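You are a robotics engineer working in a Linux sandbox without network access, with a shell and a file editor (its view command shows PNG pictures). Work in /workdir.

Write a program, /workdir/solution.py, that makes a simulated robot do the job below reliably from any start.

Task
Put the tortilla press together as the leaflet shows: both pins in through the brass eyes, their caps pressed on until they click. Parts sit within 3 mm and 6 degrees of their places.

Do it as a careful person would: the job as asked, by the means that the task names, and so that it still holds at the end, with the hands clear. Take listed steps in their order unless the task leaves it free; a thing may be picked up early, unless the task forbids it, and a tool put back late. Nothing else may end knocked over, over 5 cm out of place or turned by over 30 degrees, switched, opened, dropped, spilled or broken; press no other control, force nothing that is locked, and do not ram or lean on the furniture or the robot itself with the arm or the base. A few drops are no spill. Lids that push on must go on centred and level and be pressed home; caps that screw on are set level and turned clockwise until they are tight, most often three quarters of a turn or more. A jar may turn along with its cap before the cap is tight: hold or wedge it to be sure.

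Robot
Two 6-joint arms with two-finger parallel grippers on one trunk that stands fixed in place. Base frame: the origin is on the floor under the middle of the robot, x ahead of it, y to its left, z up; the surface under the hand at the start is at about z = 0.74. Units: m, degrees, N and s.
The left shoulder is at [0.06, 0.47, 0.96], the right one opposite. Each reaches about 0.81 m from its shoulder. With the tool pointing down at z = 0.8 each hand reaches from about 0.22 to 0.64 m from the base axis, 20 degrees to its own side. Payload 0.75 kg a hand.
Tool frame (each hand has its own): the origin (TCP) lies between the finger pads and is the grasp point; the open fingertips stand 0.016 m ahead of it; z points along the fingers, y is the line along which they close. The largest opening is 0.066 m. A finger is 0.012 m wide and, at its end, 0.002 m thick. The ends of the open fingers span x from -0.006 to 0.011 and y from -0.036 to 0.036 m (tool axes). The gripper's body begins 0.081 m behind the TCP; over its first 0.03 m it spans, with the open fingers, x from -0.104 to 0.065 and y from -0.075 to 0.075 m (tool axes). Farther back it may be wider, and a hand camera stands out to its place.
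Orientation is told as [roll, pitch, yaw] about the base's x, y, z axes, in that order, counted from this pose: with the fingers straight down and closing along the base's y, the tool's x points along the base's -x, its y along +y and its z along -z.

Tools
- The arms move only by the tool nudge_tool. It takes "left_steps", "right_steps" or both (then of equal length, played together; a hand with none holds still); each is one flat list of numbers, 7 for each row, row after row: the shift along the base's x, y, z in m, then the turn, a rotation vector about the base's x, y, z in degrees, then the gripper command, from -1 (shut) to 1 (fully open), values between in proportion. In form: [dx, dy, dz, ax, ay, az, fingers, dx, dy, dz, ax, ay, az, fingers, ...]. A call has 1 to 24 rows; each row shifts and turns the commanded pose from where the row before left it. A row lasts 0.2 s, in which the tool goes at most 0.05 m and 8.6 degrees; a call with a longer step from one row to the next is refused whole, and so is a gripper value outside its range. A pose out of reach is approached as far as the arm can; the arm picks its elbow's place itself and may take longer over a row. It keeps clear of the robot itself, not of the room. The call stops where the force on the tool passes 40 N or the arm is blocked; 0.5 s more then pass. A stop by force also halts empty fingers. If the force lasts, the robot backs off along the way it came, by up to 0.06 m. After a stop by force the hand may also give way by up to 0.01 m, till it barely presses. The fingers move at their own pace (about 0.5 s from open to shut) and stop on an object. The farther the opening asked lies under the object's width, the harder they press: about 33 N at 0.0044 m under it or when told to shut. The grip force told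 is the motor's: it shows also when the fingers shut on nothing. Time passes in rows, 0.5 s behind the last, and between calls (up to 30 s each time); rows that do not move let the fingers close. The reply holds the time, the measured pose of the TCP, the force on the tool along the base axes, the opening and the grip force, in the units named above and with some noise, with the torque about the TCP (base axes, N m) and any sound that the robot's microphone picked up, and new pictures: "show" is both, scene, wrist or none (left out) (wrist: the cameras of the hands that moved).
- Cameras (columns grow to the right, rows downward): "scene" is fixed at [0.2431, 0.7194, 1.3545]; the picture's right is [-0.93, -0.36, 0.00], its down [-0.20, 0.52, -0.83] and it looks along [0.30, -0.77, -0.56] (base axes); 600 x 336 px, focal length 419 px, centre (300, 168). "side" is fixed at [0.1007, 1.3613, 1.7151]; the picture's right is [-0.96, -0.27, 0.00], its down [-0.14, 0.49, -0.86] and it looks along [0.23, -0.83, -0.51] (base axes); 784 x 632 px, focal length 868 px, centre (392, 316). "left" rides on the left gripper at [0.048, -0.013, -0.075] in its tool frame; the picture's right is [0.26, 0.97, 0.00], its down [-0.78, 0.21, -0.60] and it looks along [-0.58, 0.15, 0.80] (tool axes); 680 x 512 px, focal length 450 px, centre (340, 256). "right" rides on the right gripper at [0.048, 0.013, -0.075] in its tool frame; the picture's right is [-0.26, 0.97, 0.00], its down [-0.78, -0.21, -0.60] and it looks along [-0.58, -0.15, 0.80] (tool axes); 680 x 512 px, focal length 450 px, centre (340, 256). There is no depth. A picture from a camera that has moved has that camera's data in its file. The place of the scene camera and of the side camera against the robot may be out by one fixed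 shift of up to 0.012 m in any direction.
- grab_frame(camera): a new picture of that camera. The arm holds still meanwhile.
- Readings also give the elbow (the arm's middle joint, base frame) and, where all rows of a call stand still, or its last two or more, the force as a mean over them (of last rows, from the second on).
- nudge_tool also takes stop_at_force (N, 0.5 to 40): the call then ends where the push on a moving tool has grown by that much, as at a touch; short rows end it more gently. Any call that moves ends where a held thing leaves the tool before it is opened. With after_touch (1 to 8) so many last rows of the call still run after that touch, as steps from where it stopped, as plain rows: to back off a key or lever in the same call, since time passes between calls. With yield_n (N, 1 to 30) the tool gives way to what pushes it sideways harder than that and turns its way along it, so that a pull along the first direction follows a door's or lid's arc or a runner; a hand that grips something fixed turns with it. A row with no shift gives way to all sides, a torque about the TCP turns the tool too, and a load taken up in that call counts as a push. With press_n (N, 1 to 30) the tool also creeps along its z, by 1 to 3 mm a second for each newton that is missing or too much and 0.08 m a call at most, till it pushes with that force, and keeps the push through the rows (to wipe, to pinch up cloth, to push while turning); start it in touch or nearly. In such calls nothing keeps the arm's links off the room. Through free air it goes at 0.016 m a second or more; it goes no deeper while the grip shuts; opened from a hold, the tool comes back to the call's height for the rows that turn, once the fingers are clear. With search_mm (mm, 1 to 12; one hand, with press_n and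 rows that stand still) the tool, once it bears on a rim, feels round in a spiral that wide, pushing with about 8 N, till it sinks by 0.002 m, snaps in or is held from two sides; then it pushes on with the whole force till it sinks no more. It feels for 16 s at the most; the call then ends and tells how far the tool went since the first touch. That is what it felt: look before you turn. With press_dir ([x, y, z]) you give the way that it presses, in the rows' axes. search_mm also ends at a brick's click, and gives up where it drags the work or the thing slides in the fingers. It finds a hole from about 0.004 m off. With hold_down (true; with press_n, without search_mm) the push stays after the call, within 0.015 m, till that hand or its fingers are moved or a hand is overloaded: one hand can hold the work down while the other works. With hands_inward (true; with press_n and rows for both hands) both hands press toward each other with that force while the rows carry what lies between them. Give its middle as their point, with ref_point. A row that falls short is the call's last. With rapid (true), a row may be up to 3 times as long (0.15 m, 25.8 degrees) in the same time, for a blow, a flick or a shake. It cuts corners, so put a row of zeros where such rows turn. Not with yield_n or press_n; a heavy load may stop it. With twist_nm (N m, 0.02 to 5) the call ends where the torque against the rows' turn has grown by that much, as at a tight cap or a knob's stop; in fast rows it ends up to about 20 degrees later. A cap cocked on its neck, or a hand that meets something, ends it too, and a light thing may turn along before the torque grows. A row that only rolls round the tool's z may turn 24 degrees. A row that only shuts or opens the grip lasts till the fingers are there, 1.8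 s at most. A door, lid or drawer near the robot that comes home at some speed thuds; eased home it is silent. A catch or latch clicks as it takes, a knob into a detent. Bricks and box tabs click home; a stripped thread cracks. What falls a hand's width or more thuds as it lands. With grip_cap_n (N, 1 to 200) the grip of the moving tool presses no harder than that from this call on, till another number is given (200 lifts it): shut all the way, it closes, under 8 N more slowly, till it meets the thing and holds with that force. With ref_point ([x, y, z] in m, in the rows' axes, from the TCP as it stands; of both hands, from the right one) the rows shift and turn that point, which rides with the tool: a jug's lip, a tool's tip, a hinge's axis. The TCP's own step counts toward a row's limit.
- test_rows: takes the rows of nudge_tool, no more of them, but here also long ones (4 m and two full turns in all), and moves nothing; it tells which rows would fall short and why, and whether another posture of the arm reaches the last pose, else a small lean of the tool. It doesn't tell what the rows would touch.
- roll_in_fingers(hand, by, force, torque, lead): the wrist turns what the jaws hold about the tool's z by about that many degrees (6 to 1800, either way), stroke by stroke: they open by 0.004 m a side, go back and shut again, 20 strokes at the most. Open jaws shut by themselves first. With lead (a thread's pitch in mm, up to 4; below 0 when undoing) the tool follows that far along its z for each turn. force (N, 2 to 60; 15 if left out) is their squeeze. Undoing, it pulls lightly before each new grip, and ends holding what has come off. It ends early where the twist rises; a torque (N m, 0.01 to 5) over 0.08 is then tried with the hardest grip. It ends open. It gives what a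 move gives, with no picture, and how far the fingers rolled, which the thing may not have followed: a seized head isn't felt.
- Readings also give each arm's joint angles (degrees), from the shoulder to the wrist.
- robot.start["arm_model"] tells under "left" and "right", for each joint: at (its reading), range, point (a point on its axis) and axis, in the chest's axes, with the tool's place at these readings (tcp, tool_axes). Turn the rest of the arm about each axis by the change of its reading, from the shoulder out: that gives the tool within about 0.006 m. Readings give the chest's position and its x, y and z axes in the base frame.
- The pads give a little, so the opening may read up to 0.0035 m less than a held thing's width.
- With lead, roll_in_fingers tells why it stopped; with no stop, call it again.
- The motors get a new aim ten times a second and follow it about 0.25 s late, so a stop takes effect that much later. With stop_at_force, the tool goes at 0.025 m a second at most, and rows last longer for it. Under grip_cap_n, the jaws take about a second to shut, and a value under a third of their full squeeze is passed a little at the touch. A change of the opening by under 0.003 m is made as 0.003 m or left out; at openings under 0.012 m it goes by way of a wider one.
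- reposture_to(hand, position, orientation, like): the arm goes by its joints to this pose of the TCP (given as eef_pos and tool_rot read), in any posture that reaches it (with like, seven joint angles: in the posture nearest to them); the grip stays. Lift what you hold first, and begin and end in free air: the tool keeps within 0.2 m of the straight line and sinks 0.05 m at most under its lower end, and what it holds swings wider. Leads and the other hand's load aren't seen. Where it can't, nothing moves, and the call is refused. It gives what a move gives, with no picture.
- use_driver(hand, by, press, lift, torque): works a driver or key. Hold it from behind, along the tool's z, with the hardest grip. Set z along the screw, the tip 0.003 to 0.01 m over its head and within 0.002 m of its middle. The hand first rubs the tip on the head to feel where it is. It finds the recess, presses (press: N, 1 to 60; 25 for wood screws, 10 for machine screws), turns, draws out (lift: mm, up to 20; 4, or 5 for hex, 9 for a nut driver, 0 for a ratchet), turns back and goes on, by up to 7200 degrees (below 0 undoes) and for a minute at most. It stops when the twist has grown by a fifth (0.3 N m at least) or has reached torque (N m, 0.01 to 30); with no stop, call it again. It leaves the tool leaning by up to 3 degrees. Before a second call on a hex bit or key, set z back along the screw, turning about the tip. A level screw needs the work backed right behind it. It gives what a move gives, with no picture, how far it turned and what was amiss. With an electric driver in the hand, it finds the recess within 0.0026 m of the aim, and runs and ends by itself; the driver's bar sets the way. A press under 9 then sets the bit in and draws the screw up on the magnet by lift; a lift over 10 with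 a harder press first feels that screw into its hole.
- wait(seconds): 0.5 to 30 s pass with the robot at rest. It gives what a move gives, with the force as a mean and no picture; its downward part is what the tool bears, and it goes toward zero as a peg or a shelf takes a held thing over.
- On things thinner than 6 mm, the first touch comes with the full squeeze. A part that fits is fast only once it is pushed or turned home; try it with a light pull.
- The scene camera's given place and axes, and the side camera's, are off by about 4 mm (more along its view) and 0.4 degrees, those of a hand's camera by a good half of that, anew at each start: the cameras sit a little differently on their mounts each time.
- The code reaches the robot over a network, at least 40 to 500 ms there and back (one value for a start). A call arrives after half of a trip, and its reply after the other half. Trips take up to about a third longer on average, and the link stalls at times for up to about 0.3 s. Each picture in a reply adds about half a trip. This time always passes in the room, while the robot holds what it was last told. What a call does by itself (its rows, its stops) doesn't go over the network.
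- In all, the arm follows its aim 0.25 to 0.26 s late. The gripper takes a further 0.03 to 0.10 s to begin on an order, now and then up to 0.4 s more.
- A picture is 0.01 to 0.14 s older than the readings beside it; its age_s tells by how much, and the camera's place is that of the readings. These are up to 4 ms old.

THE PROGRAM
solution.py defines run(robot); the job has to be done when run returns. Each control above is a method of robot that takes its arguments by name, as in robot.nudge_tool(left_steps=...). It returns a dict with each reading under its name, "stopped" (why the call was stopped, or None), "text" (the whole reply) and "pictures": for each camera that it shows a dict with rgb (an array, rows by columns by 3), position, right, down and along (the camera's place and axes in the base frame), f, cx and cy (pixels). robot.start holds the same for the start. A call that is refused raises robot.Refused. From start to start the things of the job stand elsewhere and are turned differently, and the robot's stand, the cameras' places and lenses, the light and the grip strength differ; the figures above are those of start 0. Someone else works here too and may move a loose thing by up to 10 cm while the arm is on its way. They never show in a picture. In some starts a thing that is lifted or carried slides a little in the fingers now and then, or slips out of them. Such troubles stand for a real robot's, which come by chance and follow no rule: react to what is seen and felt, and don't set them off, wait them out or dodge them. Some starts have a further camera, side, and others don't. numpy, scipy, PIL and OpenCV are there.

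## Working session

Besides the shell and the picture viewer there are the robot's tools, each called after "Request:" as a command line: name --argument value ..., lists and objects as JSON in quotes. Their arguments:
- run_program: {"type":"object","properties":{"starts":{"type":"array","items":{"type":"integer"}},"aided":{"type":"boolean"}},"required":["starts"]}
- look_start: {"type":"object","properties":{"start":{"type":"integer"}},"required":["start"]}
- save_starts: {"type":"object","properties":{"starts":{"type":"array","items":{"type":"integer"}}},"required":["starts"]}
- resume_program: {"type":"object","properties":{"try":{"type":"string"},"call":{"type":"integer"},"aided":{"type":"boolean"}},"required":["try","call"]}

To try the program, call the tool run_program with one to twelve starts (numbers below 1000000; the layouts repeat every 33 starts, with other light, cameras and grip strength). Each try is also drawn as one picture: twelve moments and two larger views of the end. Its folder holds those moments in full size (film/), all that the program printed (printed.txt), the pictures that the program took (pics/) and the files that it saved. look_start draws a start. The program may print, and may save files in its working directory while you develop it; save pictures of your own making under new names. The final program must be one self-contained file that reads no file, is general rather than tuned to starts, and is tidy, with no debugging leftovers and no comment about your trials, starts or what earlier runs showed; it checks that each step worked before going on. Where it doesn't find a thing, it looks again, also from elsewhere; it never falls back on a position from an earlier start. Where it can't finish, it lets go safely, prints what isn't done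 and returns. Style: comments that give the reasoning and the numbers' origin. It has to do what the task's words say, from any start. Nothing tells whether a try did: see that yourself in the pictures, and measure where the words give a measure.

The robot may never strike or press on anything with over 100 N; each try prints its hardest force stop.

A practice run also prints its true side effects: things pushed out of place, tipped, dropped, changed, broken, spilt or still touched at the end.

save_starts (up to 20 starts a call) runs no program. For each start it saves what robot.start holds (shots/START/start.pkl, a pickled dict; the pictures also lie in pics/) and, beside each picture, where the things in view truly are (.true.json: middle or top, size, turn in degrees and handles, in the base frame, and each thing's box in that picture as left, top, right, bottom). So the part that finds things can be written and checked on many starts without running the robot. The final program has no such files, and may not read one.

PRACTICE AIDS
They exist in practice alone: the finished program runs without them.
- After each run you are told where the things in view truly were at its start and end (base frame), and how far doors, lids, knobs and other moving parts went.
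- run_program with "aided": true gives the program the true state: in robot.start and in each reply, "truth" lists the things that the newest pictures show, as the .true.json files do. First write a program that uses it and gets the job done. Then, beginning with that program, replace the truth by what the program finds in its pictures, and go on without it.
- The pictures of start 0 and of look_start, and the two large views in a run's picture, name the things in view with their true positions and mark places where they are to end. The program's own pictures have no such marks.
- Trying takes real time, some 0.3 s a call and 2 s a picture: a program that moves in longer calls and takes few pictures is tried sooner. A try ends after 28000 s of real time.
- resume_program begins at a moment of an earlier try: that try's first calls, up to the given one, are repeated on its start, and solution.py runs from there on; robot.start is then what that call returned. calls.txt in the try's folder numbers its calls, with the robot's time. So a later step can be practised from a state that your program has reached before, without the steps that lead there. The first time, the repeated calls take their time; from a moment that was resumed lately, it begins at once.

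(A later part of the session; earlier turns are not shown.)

View /workdir/runs/019_start72/film.png

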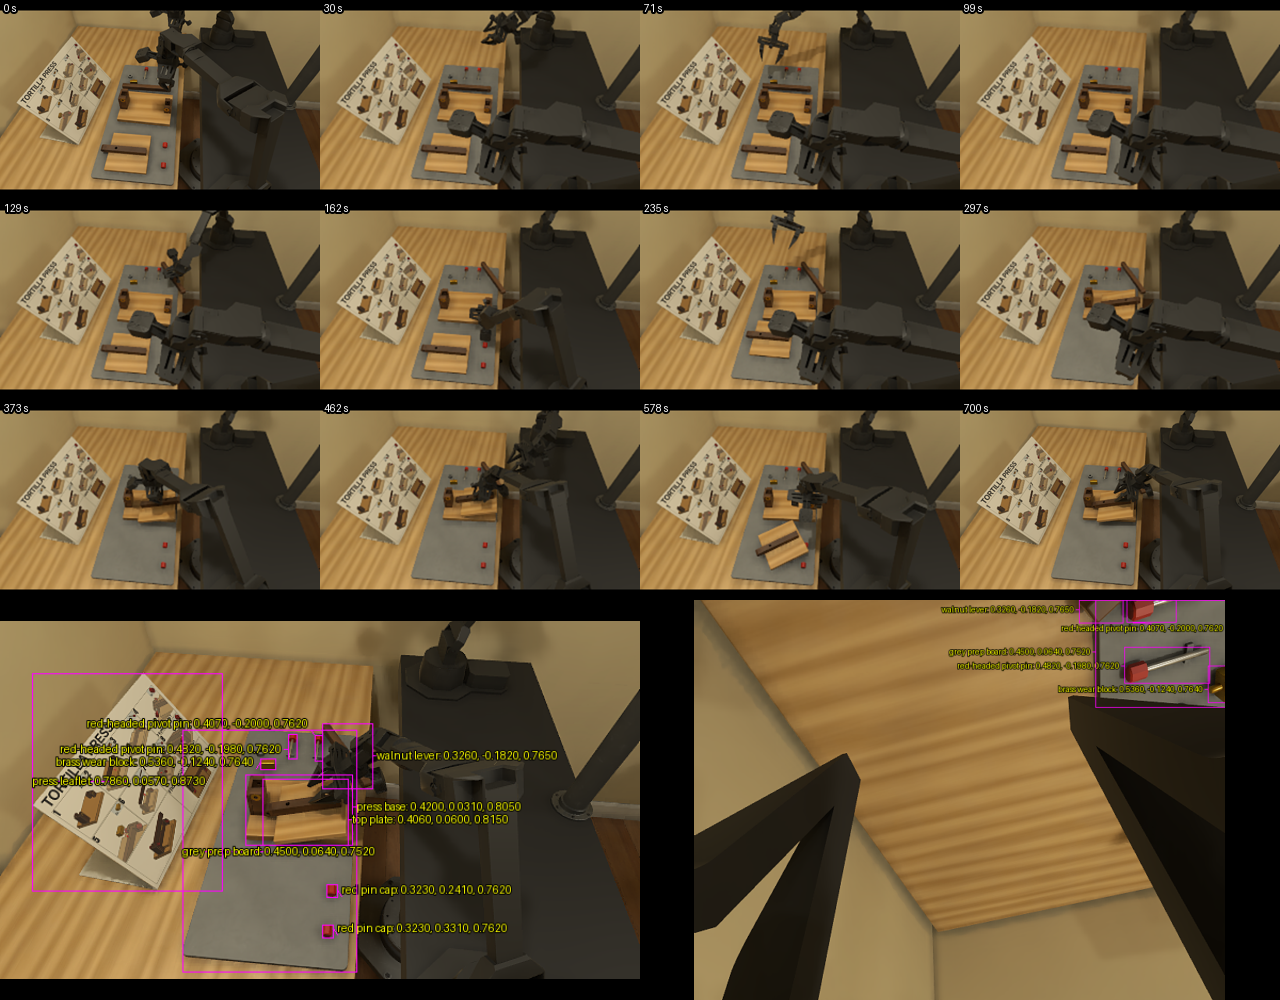

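```bash
cd /workdir && W=190 dev/tr 019_start72 95 200 | head -120
```

```text
 95 seen [95] bas:l82/131 pla:l90/280 boa:l77/150 lea:l66/61 cap:l69/37 cap:l79/36 
 95 fill top plate
 95 fit_bar top plate plate
 95 inspect plate
 97 seen [97] bas:l71/42 pla:l80/332 boa:l81/178 
 97 plan 0.0 left z [-0.1 -0 -1.] x [-1 -0 0.1] place None
 97 pick
 99 seen [99] bas:l77/31 pla:l90/295 
 101 seen [101] pla:l81/332 
 105 seen [105] pla:l82/278 slip [0.7 -0.2 -1.3 0.9 -0.3 0.1]
 105 present left top plate
 108 TEXT nudge_tool ['heard: thud']
 109 FORCED DROP plate 0.81 [363.5 59.9 1001.5] w 0.0
 109 TROUBLE forced drop of the plate
 109 assemble
 109 free_hand left
 109 let_go left
 112 free_hand right
 112 survey
 115 TRUE top plate [370 63 825.] yaw 92.0 tilt 17
 116 seen [115, 116] bas:s48/92,s53/215 boa:s74/109,s82/233 lev:s81/36,s74/75 lea:s76/171,s69/216 
 116 find plate False [363.4 59.9 1001.5] 93 [0 0 1.] []
 116 watch
 118 seen [118] bas:r36/341 boa:r65/132 lea:r72/55 blo:r59/18 pin:r48/48 pin:r65/68 
 118 find plate True [364.9 54.9 831.2] -89 [0 -0.3 1.] [(65, 180)]
 118 watch
 120 seen [120] bas:r88/102 boa:r78/137 lev:r79/106 lea:r63/36 blo:r59/16 pin:r61/58 pin:r61/60 
 121 watch
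 123 seen [123] bas:l74/171 pla:l57/156 boa:l81/162 lea:l84/57 cap:l60/26 
 123 watch
 125 seen [125] bas:l76/127 pla:l67/59 boa:l77/148 lea:l68/63 cap:l68/37 cap:l81/36 
 125 fill top plate
 125 fit_bar top plate plate
 125 inspect plate
 127 seen [127] bas:r93/76 pla:r49/256 boa:r73/28 
 127 plan 0.2 left z [-0.3 -0 -1.] x [-1 -0 0.3] place None
 127 pick
 130 seen [130] bas:l77/180 pla:l65/269 
 132 seen [132] bas:l79/102 pla:l80/255 
 137 TRUE top plate [368 65 865.] yaw 92.0 tilt 17
 137 seen [137] bas:l57/41 pla:l83/256 slip [-0.4 -0.2 -0.5 0.3 0 0.2]
 137 present left top plate
 139 oversee left 0.2
 141 enter left top plate [0 104 24.]
 142 TRUE top plate [386 30 848.] yaw -86.0 tilt 0
 143 seen [142, 143] bas:r59/162 pla:l80/278,r38/122 | top plate [0.2 12.5 52.] 0.6 slip [-0.3 -0.2 -0.7 0.1 0.2 0.2]
 145 TRUE top plate [399 32 846.] yaw -85.0 tilt 0
 146 seen [145, 146] bas:r59/200 pla:l80/278,r46/117 | top plate [0.8 -0.5 50.8] 0.8 slip [-0.6 -0.2 -0.5 0.1 0.1 0.1]
 152 TRUE top plate [399 29 826.] yaw -86.0 tilt 9
 153 seen [152, 153] bas:l11/24,r59/193 pla:l76/271,r40/95 | top plate [-0.3 -5.4 40.8] 8.6 slip [3.5 -0.2 0.3 0.5 -8.6 0.]
 161 TRUE top plate [397 29 825.] yaw -86.0 tilt 10
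 162 seen [161, 162] bas:l20/36,r63/177 pla:l76/273,r33/52 | top plate [-0.7 -4.8 41.4] 9.4 slip [5.7 -0.2 1.3 0.8 -18.1 -0.1]
 171 seen [170, 171] bas:l10/18,r62/129 pla:l77/282,r27/48 | top plate [2.3 -8.5 42.9] 11.5 slip [8.4 -0.3 3.9 1 -29.6 -0.]
 173 TRUE top plate [390 30 824.] yaw -86.0 tilt 12
 174 seen [173, 174] bas:l25/17,r59/116 pla:l77/283,r38/44 | top plate [0.1 -3.4 43.7] 11.9 slip [8.8 -0.3 4.2 1 -30.2 -0.1]
 179 creep left [399 25 834.] 10.0 2.4
 188 TRUE top plate [393 30 817.] yaw -87.0 tilt 18
 189 seen [188, 189] bas:l17/19,r62/99 pla:l70/303,r22/27 | top plate [1.4 -5.9 45.] 17.5 slip [5.4 -0.2 4.9 1.1 -48 0.4]
 192 seen [191, 192] bas:r61/103 pla:l67/305,r25/26 | top plate [2.2 -4.2 50.2] 17.9 slip [5.7 -0.2 5.2 0.9 -47.7 0.4]
 192 present left top plate
 193 recommand left
 194 TROUBLE a pose was out of reach
 194 assemble
 194 free_hand left
 194 put_down left [372 211 753.]
 196 TRUE top plate [437 257 810.] yaw -58.0 tilt 1
 196 seen [196] pla:l55/305 slip [5.7 -0.2 5.1 0.9 -47.6 0.4]
 199 creep left [442 253 786.] 14.0 1.0
```

```bash
cd /workdir && cat src/30_vision.py
```

```text
# ------------------------------------------------------------------------------------ vision

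# With r, g, b as logarithms counted from the grey board's, the ranges of brightness r, yellowness
# g - b and redness (r - g) - (g - b) / 3. Shade is yellowish here, and leaves that redness alone.
COLOURS = [
    (WOOD, (-0.7, 1.2), (0.22, 0.85), (0.05, 0.15)), (WALNUT, (-1.6, 0.15), (0.05, 0.9), (0.11, 0.36)),
    (RED, (-1.7, 1.2), (-0.2, 0.7), (0.39, 3.0)), (BRASS, (-1.2, 1.2), (0.72, 4.0), (-0.8, 0.06)),
    (STEEL, (-1.2, 1.2), (-0.1, 0.45), (-0.04, 0.1)), (GREY, (-1.1, 0.3), (-0.05, 0.2), (-0.025, 0.035)),
    (PAPER, (-0.3, 1.2), (0.0, 0.25), (-0.02, 0.05)), (HOLE, (-4.0, -1.0), (-1.0, 3.0), (-1.0, 2.0)),
    (ROBOT, (-4.0, -0.5), (-0.2, 0.5), (-0.08, 0.16)),
    # Where a face mirrors the lamp it is paler, and in deep shade it is darker still.
    (RED, (0.35, 1.2), (0.0, 0.3), (0.22, 3.0)), (BRASS, (0.55, 1.2), (0.2, 4.0), (-0.8, -0.04)),
    (WALNUT, (-0.4, 0.15), (0.02, 0.15), (0.08, 0.2)), (WALNUT, (-1.4, -0.8), (0.2, 0.45), (0.07, 0.2)),
    (WOOD, (-1.3, -0.7), (0.3, 1.0), (0.08, 0.17)),
]
# Brass also mirrors the lamp, the board or the wood, and then looks much like them.
MIRRORED = [(BRASS, (0.5, 1.2), (-0.2, 0.3), (-0.3, 0.0)), (BRASS, (-1.1, 0.3), (0.35, 0.8), (-0.2, 0.055)),
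            (BRASS, (-1.4, 0.3), (0.9, 4.0), (0.0, 0.2))]
COLOUR_SLACK = (0.3, 0.1, 0.04)
BOARD_RGB = np.log([126.0, 119.0, 105.0])


class Picture:
    """One picture, with the measures that fitting needs. Points are told in the camera's frame."""

    def __init__(self, camera, data):
        self.camera = camera
        self.f = data["f"]
        self.middle = np.array([data["cx"], data["cy"]]) - 0.5
        self.rgb = cv2.GaussianBlur(np.asarray(data["rgb"], np.float32), (0, 0), 0.7)
        self.size = np.array(self.rgb.shape[1::-1])
        self.tone = np.log(self.rgb + 20)
        self.logs = np.log(self.rgb + 6)

    def likeness(self):
        """For each colour and pixel, from 0 to 1, whether the pixel could be of that colour."""
        r, g, b = cv2.split(self.logs - self.camera.grey.astype(np.float32))
        # Where the picture's red is at its limit, the true red may be stronger.
        lost = np.float32(0.15) * (self.rgb[..., 0] > 250)
        measures = (r, lost), (g - b, 0), ((r - g) - (g - b) / 3, lost)
        maps = np.zeros((UNKNOWN + 1,) + r.shape, np.float32)
        maps[UNKNOWN] = 1
        for entry in COLOURS + MIRRORED:
            colour, *ranges = entry
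            inside = [np.clip(1 + np.minimum(value + more - low, high - value) / slack, 0, 1)
                      for (value, more), (low, high), slack in zip(measures, ranges, COLOUR_SLACK)]
            maps[colour] = np.maximum(maps[colour], np.prod(inside, 0) * (0.75 if entry in MIRRORED else 1))
        return maps

    def for_search(self, bodies):
        """A copy in which the colours that these bodies explain say nothing for or against another thing."""
        rest = copy.copy(self)
        rest.likeness = self.likeness.copy()
        # Steel has the board's colour; what tells it apart is that it is nowhere even.
        slope = np.hypot(*np.gradient(cv2.GaussianBlur(self.tone[..., 1], (0, 0), 1.2)))
        rest.likeness[STEEL] *= np.clip(cv2.dilate(slope, np.ones((5, 5))) / 0.035, 0, 1)
        for solids, T in bodies:
            for solid in solids:
                corners = apply(T, [*solid.a, *solid.b])
                if solid.colour != GREY and corners[:, 2].min() > 5:
                    hull = cv2.convexHull(self.project(corners).round().astype(np.int32))
                    for colour in (solid.colour, GREY):
                        cv2.fillConvexPoly(rest.likeness[colour], hull, 0.35)
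                        cv2.polylines(rest.likeness[colour], [hull], True, 0.35, 4)
        return rest

    def like(self, colour, pixels):
        x, y = (np.clip(pixels[..., i] + 0.5, 0, self.size[i] - 1).astype(np.int32) for i in (0, 1))
        return self.likeness[colour, y, x]

    def project(self, points):
        return self.middle + self.f * points[..., :2] / np.maximum(points[..., 2:], 1.0)

    def rays(self, pixels):
        return unit(np.c_[(pixels - self.middle) / self.f, np.ones(len(pixels))])

    def holds(self, pixels, margin=3):
        x, y = pixels[..., 0], pixels[..., 1]
        return (x >= margin) & (y >= margin) & (x < self.size[0] - margin) & (y < self.size[1] - margin)


def read(image, pixels):
    """An image's values at a two-dimensional array of fractional pixels."""
    return cv2.remap(image, pixels.astype(np.float32), None, cv2.INTER_LINEAR, borderMode=cv2.BORDER_REPLICATE)


class Outline:
    """Points along those edges of a model that should show in a picture, about 5 px apart."""

    def __init__(self, picture, solids, T, others, spacing=5.0):
        self.picture = picture
        edges = np.vstack([solid.edges for solid in solids])
        eye = inverse(T)[:3, 3]
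        view = eye - edges[:, :3]
        front1, front2 = (view * edges[:, 6:9]).sum(1) > 0, (view * edges[:, 9:12]).sum(1) > 0
        start, end = apply(T, edges[:, :3]), apply(T, edges[:, 3:6])
        a, b = picture.project(start), picture.project(end)
        shown = np.where(edges[:, 13] > 0, front1 ^ front2, front1 | front2)
        shown &= (np.minimum(start[:, 2], end[:, 2]) > 15) & (picture.holds(a) | picture.holds(b))
        counts = np.where(shown, np.ceil(length(b - a) / spacing), 0).astype(int)
        row = np.repeat(np.arange(len(edges)), counts)
        share = (np.arange(len(row)) - (np.cumsum(counts) - counts)[row] + 0.5) / counts[row]
        edges, crease = edges[row], (front1 & front2)[row]
        points = edges[:, :3] + share[:, None] * (edges[:, 3:6] - edges[:, :3])
        along = unit((b - a)[row])
        across = np.c_[-along[:, 1], along[:, 0]]
        seen = apply(T, points)
        pixels = picture.project(seen)

        # What lies on the edge and just beside it tells whether it is hidden, or only a seam.
        sides = np.vstack([pixels + k * across for k in (-1.5, 0, 1.5)])
        distance, colour, normal = (v.reshape(3, len(row), *v.shape[1:])
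                                    for v in cast([(solids, T)] + others, picture.rays(sides)))
        alike = colour[0] == colour[2]
        keep = picture.holds(pixels) & (distance[1] > length(seen) - 0.6)
        keep &= ~(alike & (((normal[0] * normal[2]).sum(1) > 0.8) | (colour[0] == UNKNOWN)))
        if solids[0].colour != ROBOT:
            # The robot's model is rough: stay well clear of it.
            robot = [body for body in others if body[0][0].colour == ROBOT]
            around = np.vstack([pixels + 5 * step for step in (across, -across, along, -along)])
            keep &= cast(robot, picture.rays(around))[0].reshape(4, len(row)).min(0) > length(seen) + 3

        # A rounded edge shows where the line of sight grazes it, or else in the middle of its arc.
        n1, n2, sight = edges[:, 6:9], edges[:, 9:12], eye - points
        grazed = unit(n1 * abs((sight * n2).sum(1))[:, None] + n2 * abs((sight * n1).sum(1))[:, None])
        points = points + edges[:, 12:13] * (np.where(crease[:, None], unit(n1 + n2), grazed) - n1 - n2)
        trust = np.where(crease & (edges[:, 12] > 0.8), 0.15, np.where(alike, 0.4, 1.0))
        if solids[0].colour == BRASS:
            # Seen at a low angle, brass mirrors what lies beyond it, and its far edge hardly shows.
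            trust *= np.clip(np.maximum((unit(sight) * n1).sum(1), (unit(sight) * n2).sum(1)) / 0.55, 0.5, 1) ** 2
        if solids[0].colour != GREY:
            # Strong colours bleed into what is beside them.
            colour[~np.isin(colour, [solid.colour for solid in solids])] = UNKNOWN
        self.points, self.across, self.colours = points[keep], across[keep], colour[::2].T[keep]
        self.weights = (trust * length(b - a)[row] / counts[row] / spacing)[keep]
        self.own = edges[keep, 14].astype(int)

    def motion(self, T):
        """The points' pixels, and how these move with a twist of the model."""
        seen = apply(T, self.points)
        pixels = self.picture.project(seen)
        slopes = (self.picture.f * T[:2, :3] - (pixels - self.picture.middle)[..., None] * T[2, :3])
        slopes /= seen[:, 2, None, None]
        return pixels, np.concatenate([slopes, np.cross(self.points[:, None], slopes) * RAD], -1)

    def evidence(self, pixels, reach, which=slice(None)):
        """From 0 to 1, how much each place looks like its edge, by the pixels that far to either side."""
        picture, step, colours = self.picture, reach * self.across[which], self.colours[which]
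        change = read(picture.tone, pixels - step) - read(picture.tone, pixels + step)
        contrast = np.einsum("ijk,ijk->ij", change, change)
        fitting = (0.15 + 0.85 * picture.like(colours[:, 0], pixels - step)) \
            * (0.15 + 0.85 * picture.like(colours[:, 1], pixels + step))
        # Grain and noise make steps of about a tenth in tone.
        return np.where(picture.holds(pixels, 1), fitting * contrast / (contrast + 0.12 ** 2), 0.3)

    def match(self, pixels, reach):
        """How far across each point the likeliest edge lies, and the evidence for it."""
        offsets = np.arange(-np.ceil(reach) - 1.5, np.ceil(reach) + 1.6, 0.5)
        line = pixels + offsets[:, None, None] * self.across
        along = self.across[:, ::-1] * (1, -1)
        profile = sum(read(self.picture.rgb, line + k * along) for k in (-1.3, 0, 1.3))
        slope = length(profile[2:] - profile[:-2])
        before, here, after = slope[:-2], slope[1:-1], slope[2:]
        evidence = self.evidence(line[2:-2], 1.8) * ((here >= before) & (here > after))
        best = (evidence * here ** 0.25 * np.exp(-(offsets[2:-2, None] / reach) ** 2)).argmax(0), np.arange(len(pixels))
        bend = np.minimum(before - 2 * here + after, -1e-6)[best]
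        return offsets[2:-2][best[0]] + np.clip(0.25 * (before - after)[best] / bend, -0.5, 0.5), evidence[best]

    def scan(self, T, spread):
        """The best few twists on a grid over all that the covariance `spread` lets the picture show,
        the grid's step, and the spread in pixels."""
        pixels, motion = self.motion(T)
        which = np.searchsorted(np.cumsum(self.weights), (np.arange(80) + 0.5) / 80 * self.weights.sum())
        values, vectors = np.linalg.eigh(spread)
        root = vectors * np.sqrt(np.maximum(values, 0))
        moves = np.einsum("ij,ijk->ik", self.across[which], motion[which]) @ root
        _, sizes, modes = np.linalg.svd(moves / np.sqrt(len(which)), full_matrices=False)
        step = 3.0
        while np.prod(2 * np.round(3 * sizes / step) + 1) > 20000:
            step *= 1.15
        counts = np.round(3 * sizes / step)
        trials = grid(*(np.arange(-n, n + 1) for n in counts))
        sigmas = trials * step / np.maximum(sizes, 1e-6)
        trials, sigmas = trials[length(sigmas) < 3.8], sigmas[length(sigmas) < 3.8]
        twists = sigmas @ modes @ root.T
        moved = pixels[which] + (twists @ motion[which].reshape(-1, 6).T).reshape(len(twists), -1, 2)
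        scores = self.evidence(moved, 0.5 + 0.6 * step, which).mean(1) - 0.004 * length(sigmas) ** 2
        found, least = [], 0.85 * scores.max()
        while len(found) < 3 and scores.max() >= least:
            found.append(twists[scores.argmax()])
            scores[length(trials - trials[scores.argmax()]) < 2.3] = -1
        return found, step, sizes[0]


class Fit:
    """The pose in the camera's frame at which a model best matches a picture.

    The prior is the pose T with the covariance `spread` of a twist in the model's own frame; the
    first, coarse search goes over `search` if that is given. The outline's `size` in points tells
    how much of the model is in view, and `quality` how well it matches, from 0 to 1. `weakest` tells
    the same of the edges of its worst colour, and `leeway` how many pixels the search had.
    """

    def __init__(self, picture, solids, T, spread, others, search=None):
        self.picture, self.solids, self.prior, self.others = picture, solids, T, others
        self.firmness = np.linalg.inv(spread + 1e-6 * np.eye(6))
        outline = Outline(picture, solids, T, others)
        self.pose, self.size, self.quality, self.leeway = T, outline.weights.sum(), 0.0, 0.0
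        if self.size < 3:
            return
        self.centre = np.average(outline.points, 0, outline.weights)
        self.extent = 2 + np.average(length(outline.points - self.centre), 0, outline.weights)
        twists, step, self.leeway = outline.scan(T, spread if search is None else search)
        tries = [self.refine(outline, T @ twist_pose(twist), (1.6 * step, step, 3)) for twist in twists]
        T = max(tries, key=lambda found: found[1].sum())[0]
        for reaches in ((4, 3, 2), (2, 1.5)):
            outline = Outline(picture, solids, T, others)
            if outline.weights.sum() < 3:
                return
            T, support, self.information, self.pull = self.refine(outline, T, reaches)
        self.pose, self.size = T, outline.weights.sum()
        self.quality = support.sum() / self.size * self.agreement()
        shares = np.bincount(outline.own, outline.weights)
        self.weakest = (np.bincount(outline.own, support)[shares > self.size / 5] / shares[shares > self.size / 5]).min()

    def refine(self, outline, T, reaches):
        """Gauss-Newton steps toward the edges found within ever smaller reaches (px)."""
        for reach in reaches:
            pixels, motion = outline.motion(T)
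            rows = np.einsum("ij,ijk->ik", outline.across, motion)
            offsets, evidence = outline.match(pixels, reach)
            # From close by, what the model is off by outweighs the picture's own error.
            coarse = np.hypot(1, 0.25 * self.picture.f / apply(T, outline.points)[:, 2])
            rows, offsets = rows / coarse[:, None], offsets / coarse
            done, step = twist_of(inverse(self.prior) @ T), np.zeros(6)
            for scale in (reach, reach / 2, reach / 3):
                # An edge is found to about 0.6 px; one far from the rest counts for less.
                weights = outline.weights * evidence / (1 + ((offsets - rows @ step) / scale) ** 2) / 0.6 ** 2
                information = rows.T @ (rows * weights[:, None])
                pull = rows.T @ (weights * offsets) + information @ done
                step = np.linalg.solve(information + self.firmness, pull) - done
            T = T @ twist_pose(step)
        support = outline.weights * evidence * np.exp(-((offsets - rows @ step) / 1.6) ** 2)
        return T, support, information, pull

    def open_to_view(self, points):
        return (cast(self.others, unit(points))[0] > length(points) - 6) & self.picture.holds(self.picture.project(points))

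    def share_in_view(self):
        """How much of the model's least visible colour is in the picture and not behind something else."""
        return min(self.open_to_view(apply(self.pose, skin_of([s for s in self.solids if s.colour == colour]))).mean()
                   for colour in {solid.colour for solid in self.solids if not solid.mark})

    def holes(self, T):
        """How far the picture speaks for (above 0) or against holes about where the model at pose T has them."""
        total = 0.0
        for solid in self.solids:
            centre, spokes = apply(T, solid.centre), (solid.b - solid.centre) @ T[:3, :3].T
            facing = -unit(centre) @ T[:3, :3] @ solid.normals[-1]
            if solid.colour == HOLE and facing > max(0.25, 0.5 * centre[2] / self.picture.f) \
                    and self.open_to_view(centre + 1.2 * spokes).mean() > 0.8:
                spots = centre + np.multiply.outer((0.15, 0.5, 0.85), spokes[::2]).reshape(-1, 1, 3)
                inside, around = (read(self.picture.logs, self.picture.project(spots + k * spokes))[..., 0] for k in (0.35, 1.4))
                # A plain face is even to within 0.1; a hole is darker than nearly all around it by 0.3 or more.
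                total += np.clip((np.percentile(around, 20, 1) - inside.mean(1)).max() - 0.2, -0.2, 0.3)
        return total

    def agreement(self):
        """How well the colours inside the outline suit the model; a small patch counts for more than its area."""
        picture, main = self.picture, self.solids[0].colour
        corners = picture.project(apply(self.pose, np.vstack([[*s.a, *s.b] for s in self.solids])))
        low, high = np.clip([corners.min(0) - 10, corners.max(0) + 10], 0, picture.size - 1)
        pixels = grid(*np.linspace(low, high, 44).T)
        rays = picture.rays(pixels)
        distance, colour, _ = cast([(self.solids, self.pose)], rays)
        nearest, beside, _ = cast(self.others, rays)
        shown = distance < nearest
        if not shown.any():
            return 0.0
        weights = (np.bincount(colour[shown])[colour[shown]] + 10) ** -0.5
        suited = np.average(picture.like(colour[shown], pixels[shown]), weights=weights)
        if main == GREY:
            suited = min(1.0, 1.25 * suited)        # parts that are not yet found cover some of the board
        if main in (RED, BRASS):
            # Where the colour goes on beyond the outline, this is a piece of something else.
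            reach = 1 + 2 * np.ceil(3 * 44 / np.maximum(high - low, 20)).astype(int)
            explained = shown | (beside == main) | (beside == ROBOT)
            explained = cv2.dilate(explained.reshape(44, 44).astype(np.uint8), np.ones(reach))
            suited /= 1 + 3 * (picture.like(main, pixels[explained.ravel() == 0]) > 0.9).sum() / shown.sum()
        return suited


@functools.lru_cache(maxsize=None)
def top_view(kind, rest):
    """Points on a resting thing that show from above, by colour; under UNKNOWN, a low and a high ring around it."""
    skin = apply(POSTURES[kind][rest], skin_of(MODELS[kind]))
    low, high = skin.min(0)[:2], skin.max(0)[:2]
    eye = np.array([0, 0, 1e5])
    rays = unit(grid(*np.linspace(low + 3, high - 3, 31).T, [0]) - eye)
    distance, colour, _ = cast([(MODELS[kind], shift(*-eye) @ POSTURES[kind][rest])], rays)
    groups = {c: eye + rays[colour == c] * distance[colour == c, None] for c in set(colour) - {UNKNOWN, HOLE}}
    if kind in ("block", "cap"):
        groups = {c: 0.8 * skin + 0.2 * skin.mean(0) for c in groups}         # these are of one colour throughout
    groups = {c: np.random.default_rng(0).permutation(points)[:160 if c == GREY else 40] for c, points in groups.items()}
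    margin = 7 + 0.02 * (high - low).min()
    rim = np.ones((7, 7), bool)
    rim[1:-1, 1:-1] = False
    heights = 0, skin[:, 2].max() * (kind in ("block", "cap"))
    return {**groups, UNKNOWN: grid(*np.linspace(low - margin, high + margin, 7).T, heights)[rim.ravel().repeat(2)]}


def rank_by_colour(picture, kind, rest, places, count):
    """Of the places where a thing might rest, the few unlike ones where the picture has its colours."""
    groups, main = top_view(kind, rest), MODELS[kind][0].colour
    seen, scores = inverse(picture.camera.pose) @ places, np.ones(len(places))
    for colour, points in groups.items():
        for part in np.array_split(np.nonzero(scores > 0.2)[0], 1 + len(places) // 5000):
            pixels = picture.project(apply(seen[part], points))
            like = 1 - 0.8 * picture.like(main, pixels) if colour == UNKNOWN else picture.like(colour, pixels)
            like = np.where(picture.holds(pixels), like, 0.5)
            # The thing itself may hide one of the rings, or show behind the other.
            scores[part] *= (np.maximum(like[:, ::2], like[:, 1::2]) if colour == UNKNOWN else like).mean(1)
    corners = apply(places, groups[UNKNOWN][[0, -1]])
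    apart = 8 + 0.1 * length(groups[UNKNOWN][0] - groups[UNKNOWN][-1])
    found, least = [], max(0.15, 0.6 * scores.max(initial=0))
    while len(found) < count and scores.max(initial=0) > least:
        best = scores.argmax()
        found.append((scores[best], places[best] @ POSTURES[kind][rest]))
        scores[length(corners - corners[best]).max(1) < apart] = 0
    return found
```

```bash
cd /workdir && cat src/50_arm.py src/60_plan.py; cat dev/dbgfind.py dev/res.py
```

```text
# -------------------------------------------------------------------------------------- arms

FLEX = spread_of(0.9, 0.2)              # what the joints' zeros leave unexplained of the tool's pose
# How the joints follow their commands, in degrees: what they sag, what they trail when they move, and
# what they give for each N m of load.
SAG = np.array([0, 0.9, 0.6, -0.1, 0.1, 0])
FRICTION = np.array([0.28, 0.62, 0.42, 0.1, 0.1, 0.22])
GIVE = np.array([0.7, 0.22, 0.35, 0.8, 0.42, 2.4])


def camera_pose(data):
    u, _, v = np.linalg.svd(np.c_[data["right"], data["down"], data["along"]])
    return pose(u @ v, np.multiply(data["position"], 1000))


class Arm:
    """One arm: where it is, what it holds, and how far its soft joints rest from their command."""

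    def __init__(self, world, name, reply):
        self.world, self.name = world, name
        self.side = 1 if name == "right" else -1
        self.linkage = Linkage(world, self.side)
        self.tool = Frame(world, self.linkage, shift(), FLEX)
        mount = inverse(self.tool_reading(reply)) @ camera_pose(reply["pictures"][name])
        self.camera = Camera(world, name, self.tool, mount, spread_of(2.5, 0.3))
        self.read(reply)
        self.command, self.lean, self.opening, self.held = self.joints, np.zeros(6), OPEN, None
        # A joint that has just moved rests at its command + sag - friction * its direction.
        self.lag = np.c_[SAG, FRICTION]
        self.lag_covariance = np.tile(np.diag([0.5, 0.08]) ** 2, (6, 1, 1))
        world.arms.append(self)

    def tool_reading(self, reply):
        R = Rotation.from_euler("xyz", reply[self.name + "_tool_rot"], degrees=True).as_matrix()
        return pose(R * (-1, 1, -1), np.multiply(reply[self.name + "_eef_pos"], 1000))

    def read(self, reply):
        self.width = 1000 * reply[self.name + "_gripper_width"]
        self.force = np.array(reply.get(self.name + "_mean force", reply[self.name + "_ft_force"]))
        # The tool's place is told more finely than the joints' angles are.
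        joints = joints_for(self.side, self.tool_reading(reply))
        # What the links give under load changes with the posture.
        kept = np.exp(-length(joints - self.joints) / 60)
        self.tool.local = twist_pose(kept * twist_of(self.tool.local))
        self.world.recast(self.tool.rows, kept * np.eye(len(self.world.covariance))[self.tool.rows])
        self.tool.loosen(FLEX * np.sqrt(1 - kept ** 2))
        self.linkage.set(joints)

    @property
    def joints(self):
        return self.linkage.joints

    @property
    def fingers(self):
        return fingers(round(2 * max(self.width, 0)) / 2)

    @property
    def other(self):
        return next(arm for arm in self.world.arms if arm is not self)

    def joints_for(self, T):
        return self.linkage.joints_for(T @ inverse(self.tool.local))

    def line_to(self, goals):
        """Postures along the straight way to a tool pose, or to the first of several that has such a way."""
        for goal in np.reshape(goals, (-1, 4, 4)):
            shares = np.linspace(0, 1, int(length(difference(goal, self.tool.pose)) / 15) + 2)[1:]
            way = self.joints_for(np.array([between(self.tool.pose, goal, share) for share in shares]))
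            if np.isfinite(strain(way, -8)).all() and abs(np.diff([self.joints, *way], axis=0)).max() < 40:
                return way
        raise Trouble(f"the {self.name} arm cannot go straight on")

    def bodies(self):
        return [(self.fingers + PALM, self.tool.pose), (FOREARM, self.linkage.fore), (UPPER_ARM, self.linkage.upper)]

    def see_fingers(self, picture):
        """The fingers' outline tells how the camera sits on the hand."""
        T, H = self.tool.seen_from(self.camera)
        fit = Fit(picture, self.fingers[:2], T, H @ self.world.covariance @ H.T, [])
        if fit.quality > GOOD_FIT:
            self.world.absorb(self.tool, fit)
        return fit

    def commands_for(self, path, push):
        """Commands that lead the joints along a path and build up the force `push` at the fingertips.

        A joint that need not move keeps its command.
        """
        J = (adjoint(shift(*-PINCH)) @ self.linkage.jacobian())[:3] / RAD / 1000
        leans = np.linspace(self.lean, GIVE * (push @ self.linkage.pose[:3, :3] @ J), len(path) + 1)
        commands, command, at = [], self.command - self.lean, self.joints
        self.heading = np.zeros(6)
        for q, self.lean in zip(path, leans[1:]):
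            moving = abs(q - at) > 0.03
            self.heading = np.where(moving, np.sign(q - at), self.heading)
            command = np.where(moving, q - self.lag[:, 0] + self.lag[:, 1] * self.heading, command)
            at = np.where(moving, q, at)
            commands.append(command + self.lean)
        return commands

    def learn_lag(self, before):
        """One small Kalman filter for each joint's sag and friction, fed after a move through free air."""
        travel = min(length(self.joints - before), 60)
        for j, P in enumerate(self.lag_covariance):
            P += np.diag([0.04 + 0.01 * travel, 0.01 + 0.001 * travel]) ** 2
            if self.heading[j]:
                h = np.array([1, -self.heading[j]])
                gain = P @ h / (h @ P @ h + 0.15 ** 2)
                self.lag[j] += gain * (self.joints[j] - self.command[j] - h @ self.lag[j])
                P -= np.outer(gain, h @ P)


# ---------------------------------------------------------------------------------- planning

# Inside the joints' ranges, and away from the straight elbow and wrist, where the robot's own
# inverse kinematics would not follow the joint commands.
LOWEST = np.array([-60, -60, 29, -150, 14, -168])
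HIGHEST = np.array([100, 70, 160, 150, 120, 168])
GROUND = ([box(WOOD, (-500, 1500), (-1500, 1500), (TABLE - 200, TABLE))], shift())
STAND = ([box(GREY, (-500, 170), (-800, 800), (0, 845))], shift())
# Beyond the board's ends stand things of other jobs, which have no models: the hands stay above them.
CLUTTER = [box(GREY, (side * 500, side * 1100), (-250, 500), (0, 150)) for side in (-1, 1)]


def strain(q, spare=0):
    """What speaks against a posture: 0 for an easy one, infinite for one without so many degrees to spare."""
    edge = np.minimum(q - LOWEST, HIGHEST - q)
    return np.where((edge > spare).all(-1), (np.maximum(1 - edge / 22, 0) ** 2).sum(-1), np.inf)


def obstacles(arm, without=(), other_arm=True):
    world = arm.world
    bodies = world.bodies([arm.held, *without]) + [GROUND, STAND]
    if world.board.known:
        bodies.append((CLUTTER, world.board.pose))
    if not (world.board.known and world.base.known):
        bodies.append((GROUND[0], shift(z=150)))
    if not world.leaflet.known:
        behind = world.board.pose[0, 3] + 290 if world.board.known else 680
        bodies += [(MODELS["leaflet"], shift(behind, y, TABLE) @ turn("z", -90)) for y in (-400, 0, 400)]
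    return bodies + (arm.other.bodies() if other_arm else [])


def clearance(arm, q, bodies, width=None, load=True, limit=40.0):
    """How near the hand, its wrist and its load come to the bodies, for each posture."""
    points = skin_of((arm.fingers if width is None else fingers(width)) + PALM)
    if load and arm.held:
        points = np.vstack([points, apply(arm.held.local, arm.held.skin)])
    _, fore, tool = arm.linkage.links(q)
    return gap(np.concatenate([apply(tool @ arm.tool.local, points), apply(fore, FOREARM[1].skin[::3])], -2), bodies, limit)


def travel(a, b):
    """Roughly how far the hand goes between two postures."""
    return length((b - a) * (9, 9, 7, 4, 4.5, 3))


def route(arm, goal, margin):
    """Postures to pass on the way to the goal, or None. The way leads over things."""
    bodies, start = obstacles(arm), arm.joints
    ends = clearance(arm, np.array([start, goal]), bodies)

    def above(q):
        tool = links(arm.side, q)[2]
        home = unit((60, -470 * arm.side, 0) - tool[:3, 3] * (1, 1, 0))
        lifts = np.array([(45, 0), (40, 40), (100, 15), (100, 100), (180, 60), (200, 170)]) @ np.array([Z, home])
        return [q, q + (0, -13, 5, 0, 0, 0), *joints_for(arm.side, shift(*lifts.T) @ tool)]

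    @functools.lru_cache(maxsize=None)
    def is_free(a, b):
        a, b = np.array(a), np.array(b)
        q = np.linspace(a, b, int(travel(a, b) / 18) + 2)
        # The margin may shrink only toward an end that is itself close to something.
        need = np.minimum(ends[0] + travel(start, q) * margin / 220, ends[1] + travel(goal, q) * margin / 220) - 2
        inside = (b > np.minimum(LOWEST, start) - 3).all() and (b < np.maximum(HIGHEST, start) + 1).all()
        return inside and (clearance(arm, q, bodies) >= np.minimum(need, margin)).all()

    ways = [[start, a, b, goal] for a in above(start) for b in above(goal)]
    detours = np.random.default_rng(0).normal((0, -25, 20, 0, 0, 0), (18, 15, 20, 25, 25, 40), (len(ways), 6))
    ways += [[start, a, (a + b) / 2 + detour, b, goal] for (_, a, b, _), detour in zip(ways, detours)]
    for way in sorted(ways, key=lambda way: travel(np.array(way[:-1]), np.array(way[1:])).sum()):
        if all(is_free(tuple(a), tuple(b)) for a, b in zip(way, way[1:])):
            return way[1:]
    return None


def viewpoints(arm, points, distances, facing, subject):
    """Postures from which the hand's camera sees the points from one of the sides `facing`, the best
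    first, and what speaks against the best."""
    rng, count = np.random.default_rng(1), 6000
    target = points.mean(0)
    swing = np.arctan2(target[1] + 470 * arm.side, target[0] - 60) / RAD
    tool = (turn("z", swing) @ turn("y", rng.uniform(95, 200, count)) @ turn("x", rng.uniform(-50, 50, count))
            @ turn("z", rng.uniform(-160, 160, count)))
    # The fingers fill the picture's lower corners, so the target goes above its middle.
    sight = unit(np.c_[rng.uniform(-0.25, 0.25, count), rng.uniform(-0.3, -0.1, count), np.ones(count)])
    camera = tool @ arm.camera.local
    away = -np.einsum("nij,nj->ni", camera[:, :3, :3], sight)
    distance = rng.uniform(*distances, count)
    tool[:, :3, 3] = target + away * distance[:, None] - camera[:, :3, 3]
    q, askew = arm.joints_for(tool), angle_between(away, np.reshape(facing, (-1, 1, 3))).min(0) / 55
    cost = np.where(askew < 1, 2 * askew ** 2 + strain(q) + travel(arm.joints, q) / 2000 + distance / distances[1], np.inf)
    order, best = np.argsort(cost)[:np.isfinite(cost).sum()], np.zeros(0, int)
    while len(order) and len(best) < 50:
        some, order = order[:200], order[200:]
        best = np.r_[best, some[clearance(arm, q[some], obstacles(arm)) > 30]][:50]
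    scene = arm.world.bodies([subject]) + arm.other.bodies()
    for i in best:
        back = inverse(tool[i] @ arm.camera.local)
        seen = apply(back, points)
        own = [(fingers(OPEN)[:2], tool[i])]
        shown = cast([(solids, back @ T) for solids, T in scene + own], unit(seen))[0] > length(seen) - 3
        shown &= (abs(seen[:, :2]) < (0.72, 0.53) * seen[:, 2:]).all(1)
        cost[i] += 5 * (1 - shown.mean())
    return q[best[np.argsort(cost[best])]], cost[best].min(initial=np.inf)


exec(open('/workdir/dev/lib.py').read())
run,n,i=sys.argv[1].split(':');run=run.replace('_','_start');w,p=load_state(run,int(n));th=w.things[int(i)]
p.camera.balance(p);w.observe([p],[t for t in w.things[:3] if t is not th]);print([(t.kind,apply(t.pose,t.middle).round()) for t in w.things[5:] if t.known])
near=th.known
of=World.fit
def f(s,pic,t,search=None):
    r=of(s,pic,t,search);T=pic.camera.pose@r.pose;print(apply(t.pose,t.middle).round(),'%.0f'%yaw_of(t.pose),t.pose[2,:3],'->',apply(T,t.middle).round(),'%.0f'%yaw_of(T),'q%.2f w%.2f'%(r.quality,getattr(r,'weakest',0)));return r
World.fit=f
print(w.find(th,[p],near))
# res.py run n [extra code]: builds a solution that carries on from picture n of that run
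import sys,base64,subprocess,zlib
run,n=sys.argv[1],int(sys.argv[2]);extra=sys.argv[3] if len(sys.argv)>3 else 'pass'
blob=base64.b64encode(zlib.compress(open(f'/workdir/runs/{run}/w{n:03d}.pkl','rb').read())).decode()
open('/workdir/tmp/x_res.py','w').write(f'''
import base64,zlib
def _init(job,robot):
    d=pickle.loads(zlib.decompress(base64.b64decode("{blob}")));w=World()
    for m in d['members'][len(w.members):]:
        cls=Linkage if 'errors' in m else Camera if 'grey' in m else Frame
        o=cls.__new__(cls);o.world=w;w.members.append(o)
    res=lambda v:w.members[v[1]] if isinstance(v,tuple) and v[0]=='M' else v
    for o,m in zip(w.members,d['members']): vars(o).update({{k:res(v) for k,v in m.items()}})
    for m in d['arms']:
        a=Arm.__new__(Arm);a.world=w;vars(a).update({{k:res(v) for k,v in m.items()}});w.arms.append(a)
    for t in w.things:
        if len(t.votes)!=len(t.lookalikes): t.votes=np.zeros(1)
    w.covariance=d['cov'];job.robot,job.world,job.arms,job.clicked=robot,w,w.arms,False
    job.fixed=[m for m in w.members if getattr(m,'name','') in('scene','side')]
    job.earlier=[m for m in w.members if getattr(m,'name','')=='earlier'][0];job.seats=seats_of(w)
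    for s in job.seats: s.part=next((t for t in s.things if t.parent is s.host and s.holds(t)),None)
    _S['job']=job
    {extra}
Job.__init__=_init
''')
subprocess.run(['python3','/workdir/dev/build.py','/workdir/dev/trace.py','/workdir/dev/x_1.py','/workdir/tmp/x_res.py'],check=True)
```

```bash
cd /workdir && W=190 dev/tr 019_start70 539 582 | grep -v watch; echo; W=190 dev/tr 019_start74 604 648 | grep -v watch; echo; W=190 dev/tr 019_start76 492 531 | grep -v watch
```

```text
 539 FORCED DROP lever 0.98 [444.1 24.5 890.6] w 0.0
 539 TROUBLE forced drop of the lever
 539 assemble
 539 free_hand right
 539 let_go right
 542 free_hand left
 542 survey
 545 TRUE lever [443 30 846.] yaw -87.0 tilt 0
 546 seen [545, 546] bas:s66/117,s87/58 pla:s64/43 boa:s83/169,s85/189 lea:s70/166,s69/251 | top plate [0.5 -0.5 -0.2] 0.4
 546 find lever True [638.1 -42.1 812.1] 130 [-0 0.5 0.9] [(54, 17), (29, 11)]
 549 seen [549] bas:r60/270 pla:r41/138 boa:r75/185 lev:r0/44 lea:r96/17 blo:r7/25 pin:r69/32 pin:r68/73 cap:r39/28 | top plate [0.3 -0.6 -0.1] 0.4 | wear block [-0.3 1.1 -0.2] 1.0 | hinge p
 551 seen [551] bas:r63/188 pla:r49/49 boa:r77/196 lev:r1/85 lea:r59/49 pin:r74/17 pin:r66/54 cap:r51/21 | top plate [0.6 -0.6 -0.2] 0.3 | hinge pin [0.7 -0.4 1.4] 1.0 | hinge cap [0.3 -0.5 
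 551 find lever True [256.7 -297.1 764.] 177 [-1 0 -0.] [(45, 86)]
 555 seen [555] bas:l62/218 pla:l57/162 boa:l78/156 lev:l9/15 lea:l75/24 blo:l0/28 pin:l76/32 cap:l72/36 cap:l77/41 | top plate [0.4 -0.7 -0.2] 0.4 | wear block [-0.4 1.2 -0.2] 1.0 | hinge p
 557 seen [557] bas:l81/72 boa:l76/153 lea:l57/22 
 557 fill lever
 557 fit_bar lever lever
 557 inspect lever
 559 seen [559] bas:r87/87 pla:r0/13 boa:r81/172 | top plate [0.4 -0.6 -0.2] 0.3
 559 keep
 561 seen [561] bas:r81/14 boa:r78/102 
 561 find lever True [231.1 -253.4 738.9] -180 [-0.3 -0 1.] [(73, 197), (5, 158)]
 561 TROUBLE no hand can bring the lever to its place
 561 assemble
 561 free_hand left
 561 free_hand right
 561 survey
 566 seen [565, 566] bas:s63/110,s88/61 pla:s62/43 boa:s83/169,s85/189 lev:s1/41,s0/38 lea:s71/166,s68/249 | top plate [0.4 -0.6 -0.2] 0.3
 568 seen [568] bas:r63/186 pla:r52/124 boa:r76/169 lea:r60/47 blo:r1/25 pin:r65/33 pin:r66/66 cap:r82/36 | top plate [0.3 -0.7 -0.1] 0.3 | wear block [-0.4 1.1 -0.2] 1.0 | hinge pin [0.7 -0
 570 seen [570] bas:r61/123 pla:r40/45 boa:r75/168 lev:r10/104 lea:r97/57 blo:r51/8 pin:r71/33 pin:r66/62 | top plate [0.4 -0.6 -0.1] 0.3 | wear block [-0.7 1.3 -0.] 1.0 | hinge pin [0.7 -0.
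 570 find lever True [276.4 -339 807.] -0 [0 -0 1.] [(47, 76)]
 573 seen [573] bas:l62/217 pla:l58/162 boa:l78/150 lea:l76/25 blo:l0/28 pin:l75/31 cap:l75/36 cap:l80/41 | top plate [0.2 -0.6 -0.2] 0.3 | wear block [-0.7 1.2 -0.] 1.0 | hinge pin [0.7 -0.
 575 seen [575] bas:l79/73 boa:l76/154 lea:l55/23 
 575 fill lever
 575 fit_bar lever lever
 575 inspect lever
 577 seen [577] bas:r77/219 pla:r55/89 boa:r79/145 | top plate [0.2 -0.6 -0.1] 0.3
 577 keep
 580 seen [580] boa:r77/31 
 580 find lever False [276.6 -339 807.] -0 [0 -0 1.] []
 580 TROUBLE the lever is not where it was
 580 assemble
 580 free_hand left
 580 free_hand right
 580 survey

 604 FORCED DROP lever 0.65 [435.4 -21.2 988.9] w 0.0
 604 TROUBLE forced drop of the lever
 604 assemble
 604 free_hand right
 604 let_go right
 607 free_hand left
 607 survey
 610 TRUE lever [439 -19 848.] yaw -95.0 tilt 11
 611 seen [610, 611] bas:s77/13,s65/77 pla:s73/29 boa:s87/86,s85/113 lea:s75/172,s74/187 | top plate [0.2 0.2 -0.1] 0.2
 611 find lever True [691.2 1.7 835.4] 31 [-0.3 0.5 0.8] [(66, 23), (64, 20)]
 614 seen [614] bas:r64/253 pla:r35/119 boa:r81/182 lea:r98/41 blo:r45/25 pin:r73/9 pin:r3/30 | top plate [0.2 0.1 -0.1] 0.2 | wear block [0.3 0.3 -0.7] 0.8 | hinge pin [-0 -0.9 2.2] 1.5
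 616 seen [616] bas:r92/46 pla:r83/19 boa:r78/217 lev:r16/70 lea:r60/73 pin:r68/75 | top plate [0.2 0.1 -0.1] 0.2
 616 find lever True [317.9 -328.1 841.4] -1 [0.3 0 0.9] [(70, 106)]
 620 seen [620] bas:l58/190 pla:l71/121 boa:l80/193 lea:l64/22 blo:l62/19 pin:l0/26 cap:l79/28 cap:l83/31 | top plate [0.1 0 -0.1] 0.2 | wear block [-0.1 0.4 -0.8] 0.7 | hinge pin [0 -0.9 2.
 622 seen [622] bas:l80/73 pla:l75/24 boa:l75/142 lea:l61/31 | top plate [0.1 0 -0.2] 0.2
 622 fill lever
 622 fit_bar lever lever
 622 inspect lever
 624 seen [624] bas:r56/127 pla:r42/107 boa:r78/172 | top plate [0.1 0 -0.2] 0.2
 624 keep
 626 seen [626] bas:r80/30 pla:r83/17 boa:r47/60 | top plate [0.1 0 -0.3] 0.2
 626 find lever False [318.2 -328.3 841.4] -1 [0.3 0 0.9] []
 626 TROUBLE the lever is not where it was
 626 assemble
 626 free_hand left
 626 free_hand right
 626 survey
 630 seen [629, 630] bas:s77/13,s66/77 pla:s73/28 boa:s87/85,s85/113 lea:s75/172,s74/187 | top plate [0.1 0 -0.3] 0.2
 630 find lever True [684.1 8.8 849.9] 33 [-0.3 0.5 0.8] [(67, 22), (58, 17)]
 633 seen [633] bas:r63/236 pla:r34/119 boa:r81/180 lea:r93/56 blo:r39/24 pin:r77/11 pin:r3/31 | top plate [0.1 -0.1 -0.3] 0.2 | wear block [0.1 0.3 -0.9] 0.6 | hinge pin [0 -0.9 2.2] 1.5
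 635 seen [635] bas:r87/51 boa:r78/218 lev:r23/70 lea:r62/70 pin:r68/76 
 635 find lever True [315.9 -367 826.3] -3 [0.2 0.1 1.] [(62, 79)]
 639 seen [639] bas:l57/191 pla:l70/122 boa:l80/194 lea:l63/22 blo:l64/19 pin:l0/26 cap:l79/28 cap:l82/31 | top plate [0.1 -0.1 -0.3] 0.2 | wear block [-0.1 0.4 -1.1] 0.5 | hinge pin [0 -0.9
 641 seen [641] bas:l81/68 pla:l78/24 boa:l76/142 lea:l60/30 | top plate [0 -0.1 -0.3] 0.2
 641 fill lever
 641 fit_bar lever lever
 641 inspect lever
 643 seen [643] bas:r47/82 pla:r49/56 boa:r77/172 | top plate [0.1 -0.1 -0.3] 0.2
 643 keep
 646 seen [646] boa:r63/19 
 646 find lever False [316.1 -367.1 826.3] -3 [0.2 0.1 1.] []
 646 TROUBLE the lever is not where it was
 646 assemble
 646 free_hand left
 646 free_hand right
 646 survey

 492 FORCED DROP lever 0.80 [427.7 -31.2 923.6] w 0.0
 492 TROUBLE forced drop of the lever
 492 assemble
 492 free_hand right
 492 let_go right
 495 free_hand left
 495 survey
 498 TRUE lever [431 -31 854.] yaw -92.0 tilt 12
 499 seen [498, 499] bas:s65/104,s44/96 pla:s78/45,s58/81 boa:s81/156,s81/214 lea:s70/142,s68/204 | top plate [0.5 0.2 -0.1] 0.2
 499 find lever True [238.7 -120.2 822.1] -136 [0.1 0.7 0.7] [(69, 13), (45, 41)]
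 501 seen [501] bas:r67/116 pla:r44/87 boa:r78/137 lea:r65/72 blo:r12/26 pin:r55/37 cap:r90/28 | top plate [0.8 0.2 -0.2] 0.3 | wear block [0.1 1.2 -0.9] 1.4 | hinge pin [0.3 -0.3 0.5] 0.9 |
 503 seen [503] bas:r61/34 pla:r67/24 boa:r78/145 lea:r64/66 pin:r44/14 pin:r68/72 | top plate [1.1 0.3 -0.4] 0.3 | hinge pin [0.2 -0.3 0.9] 1.0
 506 seen [506] bas:l55/222 pla:l68/134 boa:l78/159 lea:l75/27 blo:l59/22 pin:l0/27 cap:l84/36 | top plate [0.9 0.1 -0.5] 0.2 | wear block [-0.7 0.9 -1.1] 1.5 | hinge pin [0.2 -0.3 1.] 0.9 |
 508 seen [508] bas:l68/122 pla:l83/58 boa:l77/159 blo:l68/16 cap:l85/42 cap:l85/30 | top plate [0.9 0.1 -0.5] 0.2 | wear block [-0.6 0.8 -1.1] 1.4 | hinge cap [-0 -0.3 0.2] 0.7
 508 fill lever
 508 fit_bar lever lever
 508 inspect lever
 510 seen [510] bas:l49/162 pla:l52/114 boa:l73/112 | top plate [0.9 0 -0.5] 0.2
 510 keep
 512 seen [512] bas:r65/231 pla:r42/80 boa:r66/120 | top plate [0.8 0.1 -0.4] 0.3
 512 find lever False [238.6 -120.3 822.1] -136 [0.1 0.7 0.7] []
 512 TROUBLE the lever is not where it was
 512 assemble
 512 free_hand left
 512 free_hand right
 512 survey
 516 seen [515, 516] bas:s66/103,s50/78 pla:s76/44,s58/78 boa:s81/156,s82/216 lea:s70/142,s68/204 | top plate [0.8 0 -0.4] 0.3
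 516 find lever True [247.3 256.9 752.5] -0 [0 0 1.] [(51, 60), (43, 64)]
 518 seen [518] bas:r68/118 pla:r46/82 boa:r79/139 lea:r65/72 blo:r15/24 pin:r66/31 cap:r88/28 | top plate [1 -0 -0.5] 0.3 | wear block [-0.6 0.9 -1.1] 1.4 | hinge pin [-0 -0.4 1.1] 0.8 | hi
 520 seen [520] bas:r59/37 pla:r37/19 boa:r78/146 lea:r63/65 pin:r66/73 | top plate [1 0 -0.5] 0.3
 523 seen [523] bas:l54/203 pla:l70/127 boa:l77/158 lea:l76/26 blo:l61/22 pin:l0/27 cap:l85/36 | top plate [0.9 -0.1 -0.5] 0.3 | wear block [-1 0.8 -1.2] 1.4 | hinge pin [-0 -0.4 1.1] 0.8 | 
 525 seen [525] bas:l65/123 pla:l83/60 boa:l77/159 lev:l22/124 blo:l75/18 cap:l85/42 cap:l87/30 | top plate [0.9 -0 -0.5] 0.3 | wear block [-0.9 0.7 -1.1] 1.4 | hinge cap [-0 -0.4 0.4] 0.9
 525 find lever True [279 343.5 844.6] -169 [-0.3 0.3 0.9] [(48, 72)]
 525 fill lever
 525 fit_bar lever lever
 525 inspect lever
 527 seen [527] bas:l85/27 boa:l87/59 
 527 keep
 529 seen [529] bas:l89/40 boa:l84/109 
 529 find lever True [216.6 384.8 749.1] 180 [0.1 0 1.] [(51, 138), (37, 120)]
 529 TROUBLE no hand can bring the lever to its place
 529 assemble
 529 free_hand left
 529 free_hand right
 529 survey
```

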